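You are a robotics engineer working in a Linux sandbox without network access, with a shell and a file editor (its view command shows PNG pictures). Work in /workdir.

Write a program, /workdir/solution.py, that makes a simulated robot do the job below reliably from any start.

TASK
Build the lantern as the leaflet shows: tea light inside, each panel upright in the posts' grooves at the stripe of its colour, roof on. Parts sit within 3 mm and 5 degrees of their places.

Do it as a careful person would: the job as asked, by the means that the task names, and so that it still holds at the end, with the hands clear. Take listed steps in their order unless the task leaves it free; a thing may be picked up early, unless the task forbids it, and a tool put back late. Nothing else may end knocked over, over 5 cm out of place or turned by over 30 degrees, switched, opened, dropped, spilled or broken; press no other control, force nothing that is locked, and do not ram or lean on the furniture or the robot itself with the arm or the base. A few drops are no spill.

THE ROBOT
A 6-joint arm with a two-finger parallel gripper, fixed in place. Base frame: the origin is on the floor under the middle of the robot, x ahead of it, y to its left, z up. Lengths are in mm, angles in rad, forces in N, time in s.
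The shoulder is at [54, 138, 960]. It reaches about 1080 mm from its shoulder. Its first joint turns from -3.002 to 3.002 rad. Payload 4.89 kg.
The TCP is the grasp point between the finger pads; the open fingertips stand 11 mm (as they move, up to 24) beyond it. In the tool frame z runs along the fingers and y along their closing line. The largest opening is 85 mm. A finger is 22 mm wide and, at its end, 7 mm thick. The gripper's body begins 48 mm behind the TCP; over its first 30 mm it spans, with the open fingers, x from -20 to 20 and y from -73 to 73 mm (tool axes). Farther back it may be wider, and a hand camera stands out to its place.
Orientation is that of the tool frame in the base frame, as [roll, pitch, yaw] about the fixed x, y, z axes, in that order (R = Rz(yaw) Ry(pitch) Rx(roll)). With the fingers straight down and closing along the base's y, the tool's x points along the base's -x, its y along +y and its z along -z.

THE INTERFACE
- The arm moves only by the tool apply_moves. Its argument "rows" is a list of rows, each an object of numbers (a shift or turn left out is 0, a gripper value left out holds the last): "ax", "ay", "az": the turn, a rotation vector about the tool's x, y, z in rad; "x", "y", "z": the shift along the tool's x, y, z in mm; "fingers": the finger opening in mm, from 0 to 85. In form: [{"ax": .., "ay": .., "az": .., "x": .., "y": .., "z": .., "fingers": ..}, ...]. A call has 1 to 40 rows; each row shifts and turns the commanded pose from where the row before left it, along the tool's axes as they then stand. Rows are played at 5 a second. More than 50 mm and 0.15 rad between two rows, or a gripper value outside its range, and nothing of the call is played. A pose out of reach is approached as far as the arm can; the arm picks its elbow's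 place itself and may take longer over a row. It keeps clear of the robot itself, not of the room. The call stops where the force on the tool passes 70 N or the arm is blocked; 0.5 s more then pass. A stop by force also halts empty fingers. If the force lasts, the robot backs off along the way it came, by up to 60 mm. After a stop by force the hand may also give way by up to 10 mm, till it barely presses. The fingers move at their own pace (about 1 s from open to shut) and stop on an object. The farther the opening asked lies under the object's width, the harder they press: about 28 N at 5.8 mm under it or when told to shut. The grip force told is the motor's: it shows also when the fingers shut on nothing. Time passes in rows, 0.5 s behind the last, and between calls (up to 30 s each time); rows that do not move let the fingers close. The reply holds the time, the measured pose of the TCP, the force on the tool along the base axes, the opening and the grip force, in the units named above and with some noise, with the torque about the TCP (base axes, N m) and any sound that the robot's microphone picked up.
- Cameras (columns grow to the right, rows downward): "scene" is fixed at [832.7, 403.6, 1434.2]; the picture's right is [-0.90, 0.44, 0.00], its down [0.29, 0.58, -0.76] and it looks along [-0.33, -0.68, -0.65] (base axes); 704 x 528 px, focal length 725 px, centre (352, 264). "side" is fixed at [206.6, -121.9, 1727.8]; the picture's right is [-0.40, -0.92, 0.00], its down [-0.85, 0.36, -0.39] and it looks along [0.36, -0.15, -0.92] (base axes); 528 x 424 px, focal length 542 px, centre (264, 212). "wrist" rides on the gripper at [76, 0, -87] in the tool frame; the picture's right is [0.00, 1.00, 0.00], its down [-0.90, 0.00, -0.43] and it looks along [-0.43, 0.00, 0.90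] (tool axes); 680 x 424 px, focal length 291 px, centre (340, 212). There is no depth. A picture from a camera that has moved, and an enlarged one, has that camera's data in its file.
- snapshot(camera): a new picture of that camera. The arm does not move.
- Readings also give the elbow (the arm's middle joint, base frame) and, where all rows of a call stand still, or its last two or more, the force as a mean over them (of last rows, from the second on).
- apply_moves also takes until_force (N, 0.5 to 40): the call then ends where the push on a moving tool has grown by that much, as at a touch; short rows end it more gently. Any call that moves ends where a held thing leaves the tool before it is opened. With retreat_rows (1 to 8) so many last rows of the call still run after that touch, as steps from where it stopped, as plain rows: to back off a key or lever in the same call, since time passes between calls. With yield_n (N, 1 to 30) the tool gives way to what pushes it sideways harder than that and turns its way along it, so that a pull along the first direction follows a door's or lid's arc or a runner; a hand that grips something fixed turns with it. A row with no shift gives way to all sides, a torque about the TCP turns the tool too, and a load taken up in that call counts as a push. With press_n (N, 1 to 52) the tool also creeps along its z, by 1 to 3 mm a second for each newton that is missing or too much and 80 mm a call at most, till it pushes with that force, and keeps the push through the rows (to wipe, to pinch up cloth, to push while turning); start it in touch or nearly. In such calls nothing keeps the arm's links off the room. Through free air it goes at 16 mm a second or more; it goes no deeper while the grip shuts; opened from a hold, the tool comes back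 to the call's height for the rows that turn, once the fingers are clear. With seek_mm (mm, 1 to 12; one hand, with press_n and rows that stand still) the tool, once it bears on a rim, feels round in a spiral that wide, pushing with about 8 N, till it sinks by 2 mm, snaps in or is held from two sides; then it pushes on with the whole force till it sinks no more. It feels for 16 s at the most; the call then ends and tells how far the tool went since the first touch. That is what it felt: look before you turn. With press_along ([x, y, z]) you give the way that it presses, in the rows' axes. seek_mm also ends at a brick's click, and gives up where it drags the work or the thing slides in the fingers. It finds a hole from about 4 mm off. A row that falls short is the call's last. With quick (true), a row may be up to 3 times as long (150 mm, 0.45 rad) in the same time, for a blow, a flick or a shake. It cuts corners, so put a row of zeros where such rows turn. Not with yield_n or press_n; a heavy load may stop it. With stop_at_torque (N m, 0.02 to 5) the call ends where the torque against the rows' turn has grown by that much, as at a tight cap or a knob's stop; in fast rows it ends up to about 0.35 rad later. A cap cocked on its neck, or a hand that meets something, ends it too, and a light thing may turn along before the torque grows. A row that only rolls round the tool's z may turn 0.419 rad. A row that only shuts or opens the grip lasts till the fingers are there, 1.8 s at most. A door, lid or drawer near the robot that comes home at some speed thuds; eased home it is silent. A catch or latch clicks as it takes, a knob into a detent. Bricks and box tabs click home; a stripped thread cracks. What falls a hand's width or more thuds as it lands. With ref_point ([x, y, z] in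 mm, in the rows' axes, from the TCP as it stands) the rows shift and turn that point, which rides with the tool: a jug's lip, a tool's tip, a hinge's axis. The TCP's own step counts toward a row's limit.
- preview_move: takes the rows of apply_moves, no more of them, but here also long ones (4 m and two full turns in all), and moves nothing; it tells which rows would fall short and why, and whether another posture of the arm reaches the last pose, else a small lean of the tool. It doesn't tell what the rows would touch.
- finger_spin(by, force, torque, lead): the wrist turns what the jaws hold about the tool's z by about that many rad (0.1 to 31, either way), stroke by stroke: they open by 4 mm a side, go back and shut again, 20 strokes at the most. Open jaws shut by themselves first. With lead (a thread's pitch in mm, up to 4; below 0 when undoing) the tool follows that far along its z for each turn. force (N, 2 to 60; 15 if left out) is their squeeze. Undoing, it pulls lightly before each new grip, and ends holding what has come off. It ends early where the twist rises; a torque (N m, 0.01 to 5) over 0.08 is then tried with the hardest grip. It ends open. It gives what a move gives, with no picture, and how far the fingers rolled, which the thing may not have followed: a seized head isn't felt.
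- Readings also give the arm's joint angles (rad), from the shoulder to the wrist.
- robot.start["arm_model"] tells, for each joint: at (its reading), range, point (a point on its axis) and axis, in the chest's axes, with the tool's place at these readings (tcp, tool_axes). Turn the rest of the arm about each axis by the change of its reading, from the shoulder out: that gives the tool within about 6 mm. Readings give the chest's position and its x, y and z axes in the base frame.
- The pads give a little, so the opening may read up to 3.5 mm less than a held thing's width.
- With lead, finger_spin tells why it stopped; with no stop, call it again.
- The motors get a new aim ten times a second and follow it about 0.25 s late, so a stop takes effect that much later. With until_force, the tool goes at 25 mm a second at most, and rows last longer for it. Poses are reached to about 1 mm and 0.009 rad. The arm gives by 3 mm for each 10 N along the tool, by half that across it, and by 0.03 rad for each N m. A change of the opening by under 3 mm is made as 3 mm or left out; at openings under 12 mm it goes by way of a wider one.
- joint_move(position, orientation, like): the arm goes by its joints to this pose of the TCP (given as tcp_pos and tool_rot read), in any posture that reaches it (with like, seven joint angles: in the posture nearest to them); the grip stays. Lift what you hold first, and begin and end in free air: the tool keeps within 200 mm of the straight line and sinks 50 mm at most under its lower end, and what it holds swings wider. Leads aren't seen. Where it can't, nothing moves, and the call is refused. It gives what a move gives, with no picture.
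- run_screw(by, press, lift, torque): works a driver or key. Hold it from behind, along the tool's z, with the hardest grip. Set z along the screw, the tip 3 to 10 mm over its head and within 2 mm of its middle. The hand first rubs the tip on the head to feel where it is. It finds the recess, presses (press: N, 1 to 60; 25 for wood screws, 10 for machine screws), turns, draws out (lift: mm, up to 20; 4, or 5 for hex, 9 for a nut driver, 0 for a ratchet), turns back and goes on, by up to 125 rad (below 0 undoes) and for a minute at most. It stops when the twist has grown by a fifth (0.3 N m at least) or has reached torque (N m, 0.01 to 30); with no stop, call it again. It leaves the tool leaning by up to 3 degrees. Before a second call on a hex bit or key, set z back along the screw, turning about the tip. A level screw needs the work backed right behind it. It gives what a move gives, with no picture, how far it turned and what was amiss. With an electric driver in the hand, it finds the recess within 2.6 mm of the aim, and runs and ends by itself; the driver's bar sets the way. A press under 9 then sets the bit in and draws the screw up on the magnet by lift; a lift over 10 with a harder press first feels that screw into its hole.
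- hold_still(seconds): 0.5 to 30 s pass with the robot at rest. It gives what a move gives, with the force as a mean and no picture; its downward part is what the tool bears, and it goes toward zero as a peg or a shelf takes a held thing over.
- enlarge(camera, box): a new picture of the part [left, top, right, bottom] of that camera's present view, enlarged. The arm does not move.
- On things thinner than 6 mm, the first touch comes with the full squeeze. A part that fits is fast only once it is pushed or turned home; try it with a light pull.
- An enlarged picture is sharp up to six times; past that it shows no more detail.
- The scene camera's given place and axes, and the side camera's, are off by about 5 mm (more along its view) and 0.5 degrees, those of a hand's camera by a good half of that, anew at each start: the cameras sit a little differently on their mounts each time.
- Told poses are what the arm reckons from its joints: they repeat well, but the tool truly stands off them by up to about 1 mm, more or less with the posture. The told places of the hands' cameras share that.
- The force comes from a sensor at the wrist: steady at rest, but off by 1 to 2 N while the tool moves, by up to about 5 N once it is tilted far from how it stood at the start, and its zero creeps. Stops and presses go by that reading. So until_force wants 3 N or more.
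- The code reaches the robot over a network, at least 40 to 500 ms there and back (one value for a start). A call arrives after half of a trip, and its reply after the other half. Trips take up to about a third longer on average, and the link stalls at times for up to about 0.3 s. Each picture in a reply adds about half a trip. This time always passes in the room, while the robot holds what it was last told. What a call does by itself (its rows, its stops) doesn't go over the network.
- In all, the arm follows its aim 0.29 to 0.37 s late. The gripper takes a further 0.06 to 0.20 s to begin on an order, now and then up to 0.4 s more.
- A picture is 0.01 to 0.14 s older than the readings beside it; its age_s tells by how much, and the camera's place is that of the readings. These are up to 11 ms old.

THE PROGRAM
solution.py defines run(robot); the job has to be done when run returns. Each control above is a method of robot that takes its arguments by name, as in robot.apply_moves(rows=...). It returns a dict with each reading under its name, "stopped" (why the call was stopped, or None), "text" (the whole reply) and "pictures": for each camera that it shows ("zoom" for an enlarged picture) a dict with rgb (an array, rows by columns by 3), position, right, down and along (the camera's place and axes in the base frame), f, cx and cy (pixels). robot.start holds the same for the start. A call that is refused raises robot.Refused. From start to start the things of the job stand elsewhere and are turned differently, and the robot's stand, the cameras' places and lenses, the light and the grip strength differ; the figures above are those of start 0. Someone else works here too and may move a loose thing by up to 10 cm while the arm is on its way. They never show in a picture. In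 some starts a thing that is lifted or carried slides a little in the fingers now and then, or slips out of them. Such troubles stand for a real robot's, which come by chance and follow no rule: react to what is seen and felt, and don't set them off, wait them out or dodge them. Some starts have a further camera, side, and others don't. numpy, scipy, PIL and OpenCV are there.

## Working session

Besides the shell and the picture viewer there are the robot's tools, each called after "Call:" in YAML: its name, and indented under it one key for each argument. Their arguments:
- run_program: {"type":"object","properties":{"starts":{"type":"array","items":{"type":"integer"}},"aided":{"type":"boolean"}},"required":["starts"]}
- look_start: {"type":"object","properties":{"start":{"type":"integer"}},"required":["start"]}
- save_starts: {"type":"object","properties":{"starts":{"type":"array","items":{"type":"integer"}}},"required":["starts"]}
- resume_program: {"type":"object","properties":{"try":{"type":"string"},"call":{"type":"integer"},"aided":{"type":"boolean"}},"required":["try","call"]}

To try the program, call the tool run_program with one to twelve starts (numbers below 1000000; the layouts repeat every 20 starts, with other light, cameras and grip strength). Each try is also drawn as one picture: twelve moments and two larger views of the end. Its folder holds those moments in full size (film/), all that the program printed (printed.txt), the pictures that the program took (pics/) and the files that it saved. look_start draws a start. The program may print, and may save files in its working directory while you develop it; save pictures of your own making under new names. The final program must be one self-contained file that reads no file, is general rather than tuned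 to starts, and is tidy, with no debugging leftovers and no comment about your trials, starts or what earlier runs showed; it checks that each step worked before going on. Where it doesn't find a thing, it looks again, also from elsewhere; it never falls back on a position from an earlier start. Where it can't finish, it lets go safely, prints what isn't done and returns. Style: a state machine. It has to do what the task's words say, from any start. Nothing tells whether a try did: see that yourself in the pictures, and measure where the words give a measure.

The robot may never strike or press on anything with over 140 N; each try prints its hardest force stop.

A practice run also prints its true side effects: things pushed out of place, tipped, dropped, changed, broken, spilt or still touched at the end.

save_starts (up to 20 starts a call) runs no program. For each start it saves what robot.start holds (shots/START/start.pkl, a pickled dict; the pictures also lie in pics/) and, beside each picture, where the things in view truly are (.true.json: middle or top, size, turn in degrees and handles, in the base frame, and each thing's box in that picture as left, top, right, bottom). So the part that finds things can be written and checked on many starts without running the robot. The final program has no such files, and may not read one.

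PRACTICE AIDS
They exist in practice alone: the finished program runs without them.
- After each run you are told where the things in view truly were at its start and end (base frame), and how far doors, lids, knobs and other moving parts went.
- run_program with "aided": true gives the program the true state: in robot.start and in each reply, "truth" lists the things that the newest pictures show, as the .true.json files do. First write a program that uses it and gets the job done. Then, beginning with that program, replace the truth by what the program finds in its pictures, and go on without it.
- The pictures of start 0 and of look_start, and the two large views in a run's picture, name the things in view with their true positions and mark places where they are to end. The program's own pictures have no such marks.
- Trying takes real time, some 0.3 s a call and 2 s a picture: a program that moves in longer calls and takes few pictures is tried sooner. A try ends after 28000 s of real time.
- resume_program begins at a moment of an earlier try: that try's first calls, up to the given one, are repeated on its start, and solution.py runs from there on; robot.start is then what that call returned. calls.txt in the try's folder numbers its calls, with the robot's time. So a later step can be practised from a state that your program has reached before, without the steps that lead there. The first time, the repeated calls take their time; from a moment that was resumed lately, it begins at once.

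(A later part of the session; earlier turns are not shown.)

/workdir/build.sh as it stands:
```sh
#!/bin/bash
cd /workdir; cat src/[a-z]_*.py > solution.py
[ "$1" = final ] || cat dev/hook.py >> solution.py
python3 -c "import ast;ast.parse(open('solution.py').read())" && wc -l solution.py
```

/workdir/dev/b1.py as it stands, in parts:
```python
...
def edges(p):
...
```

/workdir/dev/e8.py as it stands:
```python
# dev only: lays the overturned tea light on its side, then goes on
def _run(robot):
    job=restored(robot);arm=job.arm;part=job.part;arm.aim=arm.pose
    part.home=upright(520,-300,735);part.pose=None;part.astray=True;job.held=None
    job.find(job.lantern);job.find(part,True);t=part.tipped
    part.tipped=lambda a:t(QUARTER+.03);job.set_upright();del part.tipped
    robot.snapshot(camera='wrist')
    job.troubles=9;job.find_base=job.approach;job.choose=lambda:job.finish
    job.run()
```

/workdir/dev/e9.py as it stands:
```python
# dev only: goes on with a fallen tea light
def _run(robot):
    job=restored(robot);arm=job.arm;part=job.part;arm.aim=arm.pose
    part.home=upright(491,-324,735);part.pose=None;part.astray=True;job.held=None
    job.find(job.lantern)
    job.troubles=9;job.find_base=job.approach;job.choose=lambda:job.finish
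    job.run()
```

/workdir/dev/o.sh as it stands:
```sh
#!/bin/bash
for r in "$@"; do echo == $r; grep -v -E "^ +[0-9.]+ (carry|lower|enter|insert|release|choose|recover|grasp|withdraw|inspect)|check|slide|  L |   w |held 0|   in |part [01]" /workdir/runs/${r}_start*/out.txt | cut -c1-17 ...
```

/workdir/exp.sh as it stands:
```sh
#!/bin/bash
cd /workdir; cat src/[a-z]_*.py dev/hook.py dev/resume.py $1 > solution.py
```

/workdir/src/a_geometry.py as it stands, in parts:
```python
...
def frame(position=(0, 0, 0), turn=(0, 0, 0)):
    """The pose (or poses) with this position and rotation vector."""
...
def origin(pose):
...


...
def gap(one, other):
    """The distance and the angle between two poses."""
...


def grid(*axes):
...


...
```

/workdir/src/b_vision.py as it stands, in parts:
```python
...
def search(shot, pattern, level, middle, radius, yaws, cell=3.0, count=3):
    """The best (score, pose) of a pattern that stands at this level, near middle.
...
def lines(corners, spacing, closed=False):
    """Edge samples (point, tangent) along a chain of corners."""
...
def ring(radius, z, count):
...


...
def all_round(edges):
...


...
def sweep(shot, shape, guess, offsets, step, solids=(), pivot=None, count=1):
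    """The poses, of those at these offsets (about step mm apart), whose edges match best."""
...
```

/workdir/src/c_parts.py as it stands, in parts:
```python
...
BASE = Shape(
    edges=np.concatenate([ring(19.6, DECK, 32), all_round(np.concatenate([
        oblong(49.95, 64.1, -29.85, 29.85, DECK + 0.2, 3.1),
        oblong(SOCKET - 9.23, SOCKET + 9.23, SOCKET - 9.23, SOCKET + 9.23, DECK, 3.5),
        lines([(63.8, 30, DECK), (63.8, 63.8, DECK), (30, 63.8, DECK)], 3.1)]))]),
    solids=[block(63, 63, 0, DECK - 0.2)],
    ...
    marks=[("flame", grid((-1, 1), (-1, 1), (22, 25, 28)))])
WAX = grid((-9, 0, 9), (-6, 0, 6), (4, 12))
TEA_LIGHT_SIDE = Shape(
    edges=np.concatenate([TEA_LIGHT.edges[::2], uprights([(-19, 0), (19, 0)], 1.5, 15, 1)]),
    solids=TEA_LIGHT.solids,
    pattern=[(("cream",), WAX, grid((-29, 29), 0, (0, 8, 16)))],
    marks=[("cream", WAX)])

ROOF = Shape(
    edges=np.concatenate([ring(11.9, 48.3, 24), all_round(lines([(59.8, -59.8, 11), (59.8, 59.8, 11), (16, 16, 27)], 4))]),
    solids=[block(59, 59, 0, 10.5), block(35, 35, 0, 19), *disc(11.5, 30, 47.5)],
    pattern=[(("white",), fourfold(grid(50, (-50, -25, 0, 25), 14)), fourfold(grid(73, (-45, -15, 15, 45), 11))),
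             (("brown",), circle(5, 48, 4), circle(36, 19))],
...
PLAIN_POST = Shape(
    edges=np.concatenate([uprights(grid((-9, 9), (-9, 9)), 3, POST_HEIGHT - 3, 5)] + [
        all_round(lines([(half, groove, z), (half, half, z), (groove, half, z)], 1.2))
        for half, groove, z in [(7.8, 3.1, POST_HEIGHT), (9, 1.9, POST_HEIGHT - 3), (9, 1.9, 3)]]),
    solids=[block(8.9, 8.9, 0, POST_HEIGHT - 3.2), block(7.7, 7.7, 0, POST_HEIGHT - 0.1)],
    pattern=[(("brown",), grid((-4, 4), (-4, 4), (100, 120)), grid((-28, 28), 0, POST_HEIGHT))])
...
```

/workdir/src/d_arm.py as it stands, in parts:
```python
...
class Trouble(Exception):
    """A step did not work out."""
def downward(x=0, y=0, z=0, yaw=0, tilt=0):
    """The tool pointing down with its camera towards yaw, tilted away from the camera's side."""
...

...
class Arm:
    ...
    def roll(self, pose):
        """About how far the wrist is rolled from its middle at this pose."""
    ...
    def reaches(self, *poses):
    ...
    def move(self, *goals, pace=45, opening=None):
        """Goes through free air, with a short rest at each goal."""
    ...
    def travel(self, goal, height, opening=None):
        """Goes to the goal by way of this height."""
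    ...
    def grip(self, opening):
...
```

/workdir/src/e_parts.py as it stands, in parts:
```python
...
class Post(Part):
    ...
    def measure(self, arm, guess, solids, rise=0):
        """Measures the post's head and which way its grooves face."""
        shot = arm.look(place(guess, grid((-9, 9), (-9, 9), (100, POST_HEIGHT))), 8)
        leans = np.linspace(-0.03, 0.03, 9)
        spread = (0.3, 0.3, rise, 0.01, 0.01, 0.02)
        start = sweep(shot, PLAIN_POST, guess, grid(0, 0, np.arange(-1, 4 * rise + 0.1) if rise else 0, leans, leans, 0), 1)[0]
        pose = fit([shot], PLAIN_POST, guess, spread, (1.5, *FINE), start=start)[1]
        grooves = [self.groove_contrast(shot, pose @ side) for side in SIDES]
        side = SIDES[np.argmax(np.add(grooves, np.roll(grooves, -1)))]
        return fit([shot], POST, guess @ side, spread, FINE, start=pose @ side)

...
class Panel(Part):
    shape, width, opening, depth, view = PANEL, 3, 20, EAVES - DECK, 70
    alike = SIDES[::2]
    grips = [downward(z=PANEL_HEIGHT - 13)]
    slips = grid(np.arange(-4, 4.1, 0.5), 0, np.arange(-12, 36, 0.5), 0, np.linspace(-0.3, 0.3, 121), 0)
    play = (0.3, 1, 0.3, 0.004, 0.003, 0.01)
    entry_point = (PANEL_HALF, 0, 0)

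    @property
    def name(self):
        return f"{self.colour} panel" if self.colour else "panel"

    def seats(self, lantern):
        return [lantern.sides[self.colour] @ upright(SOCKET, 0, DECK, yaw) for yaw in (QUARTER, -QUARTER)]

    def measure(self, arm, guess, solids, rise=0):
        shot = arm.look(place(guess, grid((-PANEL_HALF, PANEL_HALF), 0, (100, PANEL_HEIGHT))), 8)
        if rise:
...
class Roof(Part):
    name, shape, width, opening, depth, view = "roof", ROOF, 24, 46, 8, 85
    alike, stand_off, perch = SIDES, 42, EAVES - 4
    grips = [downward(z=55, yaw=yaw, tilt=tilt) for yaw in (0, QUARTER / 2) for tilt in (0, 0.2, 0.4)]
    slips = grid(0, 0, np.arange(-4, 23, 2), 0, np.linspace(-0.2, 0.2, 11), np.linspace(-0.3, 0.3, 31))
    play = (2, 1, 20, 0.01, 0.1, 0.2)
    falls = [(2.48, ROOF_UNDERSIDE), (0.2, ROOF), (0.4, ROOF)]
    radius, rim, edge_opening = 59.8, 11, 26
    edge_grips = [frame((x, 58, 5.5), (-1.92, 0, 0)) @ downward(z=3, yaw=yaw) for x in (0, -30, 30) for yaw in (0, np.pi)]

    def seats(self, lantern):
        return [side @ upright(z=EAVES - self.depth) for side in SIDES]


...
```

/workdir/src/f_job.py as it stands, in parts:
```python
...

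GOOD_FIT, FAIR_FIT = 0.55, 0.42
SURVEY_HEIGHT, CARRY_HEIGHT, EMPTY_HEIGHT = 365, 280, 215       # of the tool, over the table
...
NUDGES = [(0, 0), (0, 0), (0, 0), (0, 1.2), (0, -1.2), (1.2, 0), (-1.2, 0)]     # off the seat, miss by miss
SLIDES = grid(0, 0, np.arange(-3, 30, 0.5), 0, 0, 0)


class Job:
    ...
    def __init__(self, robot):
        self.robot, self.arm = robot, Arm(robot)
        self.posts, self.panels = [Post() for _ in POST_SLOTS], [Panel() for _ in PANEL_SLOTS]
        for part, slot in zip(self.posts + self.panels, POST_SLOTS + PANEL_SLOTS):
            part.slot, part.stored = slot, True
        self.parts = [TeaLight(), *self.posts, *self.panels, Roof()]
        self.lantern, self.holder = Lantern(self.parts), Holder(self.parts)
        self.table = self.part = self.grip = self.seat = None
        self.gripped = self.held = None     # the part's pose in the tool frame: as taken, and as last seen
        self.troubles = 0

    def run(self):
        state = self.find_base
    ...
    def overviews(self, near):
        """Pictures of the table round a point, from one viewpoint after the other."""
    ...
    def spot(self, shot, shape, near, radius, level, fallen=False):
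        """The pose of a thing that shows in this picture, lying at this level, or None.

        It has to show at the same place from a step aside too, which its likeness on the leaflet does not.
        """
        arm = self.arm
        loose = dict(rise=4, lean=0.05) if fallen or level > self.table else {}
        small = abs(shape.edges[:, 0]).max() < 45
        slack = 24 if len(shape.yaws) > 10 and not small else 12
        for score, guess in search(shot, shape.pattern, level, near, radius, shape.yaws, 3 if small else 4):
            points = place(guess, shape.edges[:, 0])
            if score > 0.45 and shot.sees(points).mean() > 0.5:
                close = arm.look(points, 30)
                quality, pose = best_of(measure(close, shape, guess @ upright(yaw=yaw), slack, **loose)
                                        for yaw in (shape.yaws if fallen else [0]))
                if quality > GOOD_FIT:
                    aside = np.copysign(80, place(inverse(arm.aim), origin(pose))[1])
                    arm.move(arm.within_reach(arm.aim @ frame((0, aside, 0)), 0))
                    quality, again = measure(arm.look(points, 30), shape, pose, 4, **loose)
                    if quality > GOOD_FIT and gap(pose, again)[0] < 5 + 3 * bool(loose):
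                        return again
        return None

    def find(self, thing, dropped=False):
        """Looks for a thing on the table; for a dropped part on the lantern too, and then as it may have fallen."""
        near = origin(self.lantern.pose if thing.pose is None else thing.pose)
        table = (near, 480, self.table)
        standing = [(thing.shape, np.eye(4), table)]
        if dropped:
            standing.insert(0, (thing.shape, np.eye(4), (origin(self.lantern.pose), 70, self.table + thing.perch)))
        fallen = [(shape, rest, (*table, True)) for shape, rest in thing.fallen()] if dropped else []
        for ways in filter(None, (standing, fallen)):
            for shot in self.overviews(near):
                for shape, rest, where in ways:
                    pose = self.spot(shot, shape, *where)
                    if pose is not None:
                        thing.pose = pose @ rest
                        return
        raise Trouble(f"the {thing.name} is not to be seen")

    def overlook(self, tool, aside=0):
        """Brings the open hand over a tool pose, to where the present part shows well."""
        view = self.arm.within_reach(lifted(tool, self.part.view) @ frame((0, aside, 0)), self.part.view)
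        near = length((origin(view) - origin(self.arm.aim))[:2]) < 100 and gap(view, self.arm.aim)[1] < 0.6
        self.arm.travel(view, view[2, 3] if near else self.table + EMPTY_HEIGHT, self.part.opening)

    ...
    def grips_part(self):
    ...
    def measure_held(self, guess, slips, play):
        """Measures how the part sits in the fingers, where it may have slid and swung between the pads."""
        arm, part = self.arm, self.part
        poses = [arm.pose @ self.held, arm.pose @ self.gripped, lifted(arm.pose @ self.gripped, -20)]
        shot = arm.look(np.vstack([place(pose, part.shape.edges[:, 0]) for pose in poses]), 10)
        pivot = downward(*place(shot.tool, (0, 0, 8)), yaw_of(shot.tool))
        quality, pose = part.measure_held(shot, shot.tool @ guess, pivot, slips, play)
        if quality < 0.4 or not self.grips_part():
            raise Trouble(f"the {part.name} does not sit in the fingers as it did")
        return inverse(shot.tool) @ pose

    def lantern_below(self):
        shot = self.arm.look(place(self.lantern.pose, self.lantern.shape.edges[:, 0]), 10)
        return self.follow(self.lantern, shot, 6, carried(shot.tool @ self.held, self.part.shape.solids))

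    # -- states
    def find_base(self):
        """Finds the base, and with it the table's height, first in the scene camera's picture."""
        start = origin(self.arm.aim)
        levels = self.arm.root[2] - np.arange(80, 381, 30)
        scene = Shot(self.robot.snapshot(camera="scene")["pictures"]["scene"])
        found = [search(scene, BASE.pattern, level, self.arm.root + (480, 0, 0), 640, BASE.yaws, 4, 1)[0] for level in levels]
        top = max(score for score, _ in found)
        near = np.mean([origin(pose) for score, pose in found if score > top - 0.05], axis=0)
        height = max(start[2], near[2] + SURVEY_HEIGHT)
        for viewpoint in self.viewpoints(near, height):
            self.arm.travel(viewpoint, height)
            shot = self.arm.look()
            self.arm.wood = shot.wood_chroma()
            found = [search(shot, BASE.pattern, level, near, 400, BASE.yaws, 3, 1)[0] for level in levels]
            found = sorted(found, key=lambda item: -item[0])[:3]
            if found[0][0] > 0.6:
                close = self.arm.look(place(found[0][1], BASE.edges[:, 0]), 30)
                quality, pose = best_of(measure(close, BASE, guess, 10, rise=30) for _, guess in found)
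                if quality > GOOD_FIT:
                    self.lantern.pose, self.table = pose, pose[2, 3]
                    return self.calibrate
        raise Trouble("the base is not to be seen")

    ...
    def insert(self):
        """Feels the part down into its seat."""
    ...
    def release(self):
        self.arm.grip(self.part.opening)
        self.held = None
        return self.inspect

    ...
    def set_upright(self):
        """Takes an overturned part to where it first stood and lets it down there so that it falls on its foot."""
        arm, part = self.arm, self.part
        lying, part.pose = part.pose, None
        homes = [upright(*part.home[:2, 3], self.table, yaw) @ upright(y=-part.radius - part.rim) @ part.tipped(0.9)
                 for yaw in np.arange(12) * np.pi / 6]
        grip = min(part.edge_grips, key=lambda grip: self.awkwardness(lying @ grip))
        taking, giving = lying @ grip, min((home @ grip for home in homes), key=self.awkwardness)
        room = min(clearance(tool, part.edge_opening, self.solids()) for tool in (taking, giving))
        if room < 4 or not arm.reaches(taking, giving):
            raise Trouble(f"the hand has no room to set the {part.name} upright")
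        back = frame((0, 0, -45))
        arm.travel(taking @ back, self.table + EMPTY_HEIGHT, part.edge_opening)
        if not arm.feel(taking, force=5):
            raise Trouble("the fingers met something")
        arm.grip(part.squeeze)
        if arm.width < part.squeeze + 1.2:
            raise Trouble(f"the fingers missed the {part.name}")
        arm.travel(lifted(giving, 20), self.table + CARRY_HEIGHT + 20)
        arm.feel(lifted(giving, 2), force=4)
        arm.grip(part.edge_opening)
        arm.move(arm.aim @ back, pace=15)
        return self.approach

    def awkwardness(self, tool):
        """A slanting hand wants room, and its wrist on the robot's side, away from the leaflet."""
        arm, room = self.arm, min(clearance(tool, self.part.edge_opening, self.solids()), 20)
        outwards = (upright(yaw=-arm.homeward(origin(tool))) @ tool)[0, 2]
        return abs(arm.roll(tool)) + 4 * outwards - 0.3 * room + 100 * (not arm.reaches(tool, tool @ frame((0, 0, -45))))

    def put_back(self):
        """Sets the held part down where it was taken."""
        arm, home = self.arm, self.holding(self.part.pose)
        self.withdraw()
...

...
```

View /workdir/pics/a.png

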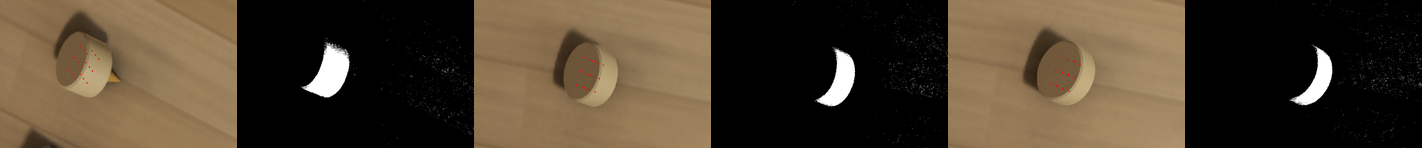

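```bash
cd /workdir && python3 - <<'EOF'
def sub(f,a,b):
    s=open(f).read();assert s.count(a)==1,(f,a,s.count(a));open(f,'w').write(s.replace(a,b))
sub('src/c_parts.py','''WAX = grid((-9, 0, 9), (-6, 0, 6), (4, 12))
''','')
sub('src/c_parts.py','''WAX, grid((-29, 29), 0, (0, 8, 16)))],
    marks=[("cream", WAX)])''','''grid((-9, 0, 9), (-6, 0, 6), (4, 12)), grid((-29, 29), 0, (0, 8, 16)))])''')
J='src/f_job.py'
sub(J,"GOOD_FIT, FAIR_FIT = 0.55, 0.42","SURE_FIT, GOOD_FIT, FAIR_FIT = 0.65, 0.55, 0.42")
sub(J,'''        small = abs(shape.edges[:, 0]).max() < 45
        slack = 24 if len(shape.yaws) > 10 and not small else 12
        for score, guess in search(shot, shape.pattern, level, near, radius, shape.yaws, 3 if small else 4):''',
'''        wanted = SURE_FIT if fallen else GOOD_FIT
        slack = 24 if len(shape.yaws) > 10 else 12
        cell = 3 if abs(shape.edges[:, 0]).max() < 45 else 4
        for score, guess in search(shot, shape.pattern, level, near, radius, shape.yaws, cell):''')
sub(J,'''                if quality > GOOD_FIT:
                    aside''','''                if quality > wanted:
                    aside''')
sub(J,"if quality > GOOD_FIT and gap(pose, again)","if quality > wanted and gap(pose, again)")
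s=open(J).read();a=s.index('    def find(self');b=s.index('    def overlook(')
open(J,'w').write(s[:a]+'''    def find(self, thing, dropped=False):
        """Looks for a thing on the table; for a dropped part on the lantern too, and then as it may have fallen."""
        near = self.parting if dropped else origin(self.lantern.pose if thing.pose is None else thing.pose)
        standing, fallen = [(thing.shape, np.eye(4), (near, 480, self.table))], []
        if dropped:
            standing.insert(0, (thing.shape, np.eye(4), (origin(self.lantern.pose), 70, self.table + thing.perch)))
            fallen = [(shape, rest, (near, 240, self.table, True)) for shape, rest in thing.fallen()]
        for ways in filter(None, (standing, fallen)):
            for shot in self.overviews(near):
                for shape, rest, where in ways:
                    pose = self.spot(shot, shape, *where)
                    if pose is not None:
                        thing.pose = pose @ rest
                        return
        raise Trouble(f"the {thing.name} is not to be seen")

'''+s[b:])
sub(J,"        self.troubles = 0\n\n    def run","        self.parting = None                 # where the fingers last opened\n        self.troubles = 0\n\n    def run")
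sub(J,'''    def lantern_below(self):''','''    def open_fingers(self, opening):
        self.arm.grip(opening)
        self.held, self.parting = None, origin(self.arm.pose)

    def lantern_below(self):''')
sub(J,'''        self.arm.grip(self.part.opening)
        self.held = None
        return self.inspect''','''        self.open_fingers(self.part.opening)
        return self.inspect''')
sub(J,'''        arm, part = self.arm, self.part
        if part is None:
            return self.survey if self.lantern.sides else self.find_base
        if self.held is not None and self.grips_part():
            part.knocked, part.misses = True, part.misses + 1
            return self.withdraw
        if arm.width < part.opening - 3:
            arm.grip(part.opening)
        if self.held is None:
            return self.approach
        self.held, part.astray = None, True
        return self.inspect
''','''        part, taken = self.part, self.held is not None
        if part is None:
            return self.survey if self.lantern.sides else self.find_base
        if taken and self.grips_part():
            part.knocked, part.misses = True, part.misses + 1
            return self.withdraw
        if taken or self.arm.width < part.opening - 3:
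            self.open_fingers(part.opening)
        part.astray |= taken
        return self.inspect if taken else self.approach
''')
sub(J,'''        arm.grip(part.edge_opening)
        arm.move(arm.aim @ back''','''        self.open_fingers(part.edge_opening)
        arm.move(arm.aim @ back''')
EOF
sed -i 's/job.held=None$/job.held=None;job.parting=upright(520,-300,800)[:3,3]/' dev/e8.py dev/e9.py; grep -n parting dev/e8.py dev/e9.py; ./exp.sh dev/e8.py; cd dev; python3 u8.py | grep -v snap | tr -s ' ' | cut -d' ' -f2,3,8- | tr '\n' '|'
```

```text
dev/e8.py:4:    part.home=upright(520,-300,735);part.pose=None;part.astray=True;job.held=None;job.parting=upright(520,-300,800)[:3,3]
dev/e9.py:4:    part.home=upright(491,-324,735);part.pose=None;part.astray=True;job.held=None;job.parting=upright(520,-300,800)[:3,3]
151 0.84 -31|161 0.91 -29|163 0.90 -27|166 0.91 -28|187 0.77 -31|189 0.80 -31|191 0.87 -30|196 0.86 -31|201 0.91 -30|36 0.74 131|47 0.81 129|49 0.94 122|62 0.73 -149|83 0.70 -149|89 0.77 -149|130 0.73 -149|132 0.57 -149|134 0.56 -149|142 0.70 -150|144 0.72 -150|146 0.68 ] -149|164 0.73 -149|
```

Call:
resume_program:
  try: "runs/028_start33"
  call: 43

```text
start 33: the program ran to its end; ended at 215 s after 128 calls; force stops 0; side effects: none; picture: runs/058_start33/film.png
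truly, at the start (base frame, mm): lantern base middle [668.0, -345.0, 747.0], turned -144.0 degrees; grooved post middle [830.0, -23.0, 806.0], turned -148.0 degrees; grooved post middle [883.0, -107.0, 806.0], turned -148.0 degrees; grooved post middle [857.0, -65.0, 806.0], turned 32.0 degrees; grooved post middle [910.0, -150.0, 806.0], turned -58.0 degrees; heart panel middle [782.0, -115.0, 798.0], turned -148.0 degrees; tree panel middle [825.0, -183.0, 798.0], turned -148.0 degrees; star panel middle [761.0, -82.0, 798.0], turned -148.0 degrees; house panel middle [804.0, -149.0, 798.0], turned -148.0 degrees; battery tea light middle [491.0, -324.0, 753.0], turned 108.0 degrees; lantern roof middle [552.0, -537.0, 761.0], turned 153.0 degrees; orange strip middle [260.0, -468.0, 744.0], turned -134.0 degrees; blue short strip middle [294.0, -519.0, 744.0], turned -133.0 degrees; pink long strip middle [362.0, -536.0, 744.0], turned -134.0 degrees
truly, at the end (base frame, mm): lantern base middle [632.0, -395.0, 747.0], turned -144.0 degrees; grooved post middle [830.0, -23.0, 806.0], turned -148.0 degrees; grooved post middle [883.0, -107.0, 806.0], turned -148.0 degrees; grooved post middle [857.0, -65.0, 806.0], turned 32.0 degrees; grooved post middle [910.0, -150.0, 806.0], turned -58.0 degrees; heart panel middle [782.0, -115.0, 798.0], turned -148.0 degrees; tree panel middle [825.0, -183.0, 798.0], turned -148.0 degrees; star panel middle [761.0, -82.0, 798.0], turned -148.0 degrees; house panel middle [804.0, -149.0, 798.0], turned -148.0 degrees; battery tea light middle [631.0, -395.0, 771.0], turned 105.0 degrees; lantern roof middle [552.0, -537.0, 761.0], turned 153.0 degrees; lantern leaflet middle [942.0, -416.0, 868.0], turned -135.0 degrees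; teal short strip middle [416.0, -566.0, 744.0], turned -136.0 degrees; pink long strip middle [362.0, -536.0, 744.0], turned -134.0 degrees; pink short strip middle [421.0, -646.0, 744.0], turned -138.0 degrees; parts holder middle [819.0, -118.0, 748.0], turned -148.0 degrees
Not done: post, post, post, post, yellow panel, pink panel, blue panel, green panel, roof.
```

```bash
cd /workdir && dev/o.sh 058
```

```text
== 058
   FOUND lantern 1.0 [ 631. -395.  735.] 36 lean 0.00
   FOUND tea light 0.94 [ 496. -325.  762.] 124 lean 2.33
  99.1 set_upright tea light
 121.7 approach tea light
   FOUND tea light 0.71 [ 510. -281.  756.] -149 lean 1.61
 160.0 set_upright tea light
   [99] STOP stopped in row 35: the held thing left the tool [0.2, -0.3, 1.3] 32.9
   [99] KEY heard thud
set_upright: the arm did not get there (stopped in row 35: the held thing left the tool; the commanded pose is now the measured one)
 178.0 approach tea light
   FOUND tea light 0.7 [ 333. -294.  735.] 0 lean 0.00
 213.1 finish tea light
Not done: post, post, post, post, yellow panel, pink panel, blue panel, green panel, roof.
```

```bash
cd /workdir && mkdir -p bak/src058 && cp src/*.py bak/src058/ && ./build.sh final && (python3 -m pyflakes solution.py || true); awk 'length>120{print FILENAME": "FNR": "length}' src/*.py; python3 - <<'EOF'
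import ast,re
src=open('solution.py').read();t=ast.parse(src)
names=set()
for n in ast.walk(t):
    if isinstance(n,(ast.FunctionDef,ast.ClassDef)): names.add(n.name)
    if isinstance(n,ast.Name) and isinstance(n.ctx,ast.Store): names.add(n.id)
    if isinstance(n,ast.Attribute) and isinstance(n.ctx,ast.Store): names.add(n.attr)
    if isinstance(n,ast.alias): names.add(n.asname or n.name)
loads=set()
for n in ast.walk(t):
    if isinstance(n,ast.Name) and isinstance(n.ctx,ast.Load): loads.add(n.id)
    if isinstance(n,ast.Attribute) and isinstance(n.ctx,ast.Load): loads.add(n.attr)
print(sorted(names-loads))
EOF
```

```text
1398 solution.py
src/c_parts.py: 74: 123
src/e_parts.py: 83: 127
src/e_parts.py: 152: 122
src/f_job.py: 206: 126
src/f_job.py: 443: 121
['_', '__init__']
python3.13: No module named pyflakes
```

```bash
cd /workdir && python3 - <<'EOF'
def sub(f,a,b):
    s=open(f).read();assert s.count(a)==1,(f,a,s.count(a));open(f,'w').write(s.replace(a,b))
sub('src/c_parts.py','''    edges=np.concatenate([ring(11.9, 48.3, 24), all_round(lines([(59.8, -59.8, 11), (59.8, 59.8, 11), (16, 16, 27)], 4))]),
''','''    edges=np.concatenate([ring(11.9, 48.3, 24),
                          all_round(lines([(59.8, -59.8, 11), (59.8, 59.8, 11), (16, 16, 27)], 4))]),
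''')
sub('src/e_parts.py','''        start = sweep(shot, PLAIN_POST, guess, grid(0, 0, np.arange(-1, 4 * rise + 0.1) if rise else 0, leans, leans, 0), 1)[0]
''','''        heights = np.arange(-1, 4 * rise + 0.1) if rise else 0
        start = sweep(shot, PLAIN_POST, guess, grid(0, 0, heights, leans, leans, 0), 1)[0]
''')
sub('src/e_parts.py','''    edge_grips = [frame((x, 58, 5.5), (-1.92, 0, 0)) @ downward(z=3, yaw=yaw) for x in (0, -30, 30) for yaw in (0, np.pi)]
''','''    edge_grips = [frame((x, 58, 5.5), (-1.92, 0, 0)) @ downward(z=3, yaw=yaw)
                  for x in (0, -30, 30) for yaw in (0, np.pi)]
''')
sub('src/f_job.py','''        found = [search(scene, BASE.pattern, level, self.arm.root + (480, 0, 0), 640, BASE.yaws, 4, 1)[0] for level in levels]
''','''        ahead = self.arm.root + (480, 0, 0)
        found = [search(scene, BASE.pattern, level, ahead, 640, BASE.yaws, 4, 1)[0] for level in levels]
''')
sub('src/f_job.py','''        return abs(arm.roll(tool)) + 4 * outwards - 0.3 * room + 100 * (not arm.reaches(tool, tool @ frame((0, 0, -45))))
''','''        reached = arm.reaches(tool, tool @ BACK)
        return abs(arm.roll(tool)) + 4 * outwards - 0.3 * room + 100 * (not reached)
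''')
sub('src/f_job.py','''        back = frame((0, 0, -45))
        arm.travel(taking @ back,''','''        arm.travel(taking @ BACK,''')
sub('src/f_job.py','arm.aim @ back, pace','arm.aim @ BACK, pace')
sub('src/f_job.py','''SLIDES = grid(0, 0, np.arange(-3, 30, 0.5), 0, 0, 0)
''','''SLIDES = grid(0, 0, np.arange(-3, 30, 0.5), 0, 0, 0)            # of a part along the fingers
BACK = frame((0, 0, -45))                                       # the step that clears the fingers of a part
''')
# the helper belongs with the planning methods
s=open('src/f_job.py').read();a=s.index('    def awkwardness(');b=s.index('    def put_back(');blk=s[a:b];s=s[:a]+s[b:]
k=s.index('    @property\n    def target');open('src/f_job.py','w').write(s[:k]+blk+s[k:])
EOF
./build.sh; cat dev/sum.py
```

```text
1467 solution.py
"""sum.py RUNNO: troubles, slides and weak fits of each start of a run"""
import sys,re,glob
for d in sorted(glob.glob(f'/workdir/runs/{sys.argv[1]}_*')):
    L=open(d+'/out.txt').read().splitlines();part='';t=0;o=[]
    for l in L:
        m=re.match(r'\s*([\d.]+) ([a-z_]+) ?(.*)',l)
        if m: t,part=float(m[1]),m[3];continue
        if re.match(r'[a-z_]+: |Trace|Not done',l): o.append(f'{t:.0f}s {l[:75]}')
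        elif 'SLID' in l: o.append(f'{part} slid '+(re.findall(r'\[(.*?)\]',l)[0].split()[-1] if '[' in l else l.split()[2]))
        elif 'STOP' in l and 'touch' not in l: o.append(f'{t:.0f}s {l.strip()[:70]}')
        else:
            m=re.match(r'\s+(#\d+ \w+|L|H|slide|FOUND [a-z ]+?) ([01]\.\d+)',l)
            if m and float(m[2])<.6: o.append(f'{part} {m[1]} q{m[2]}')
    print(d.split('_')[-1],' | '.join(o)[:int(sys.argv[2]) if sys.argv[2:] else 600])
```

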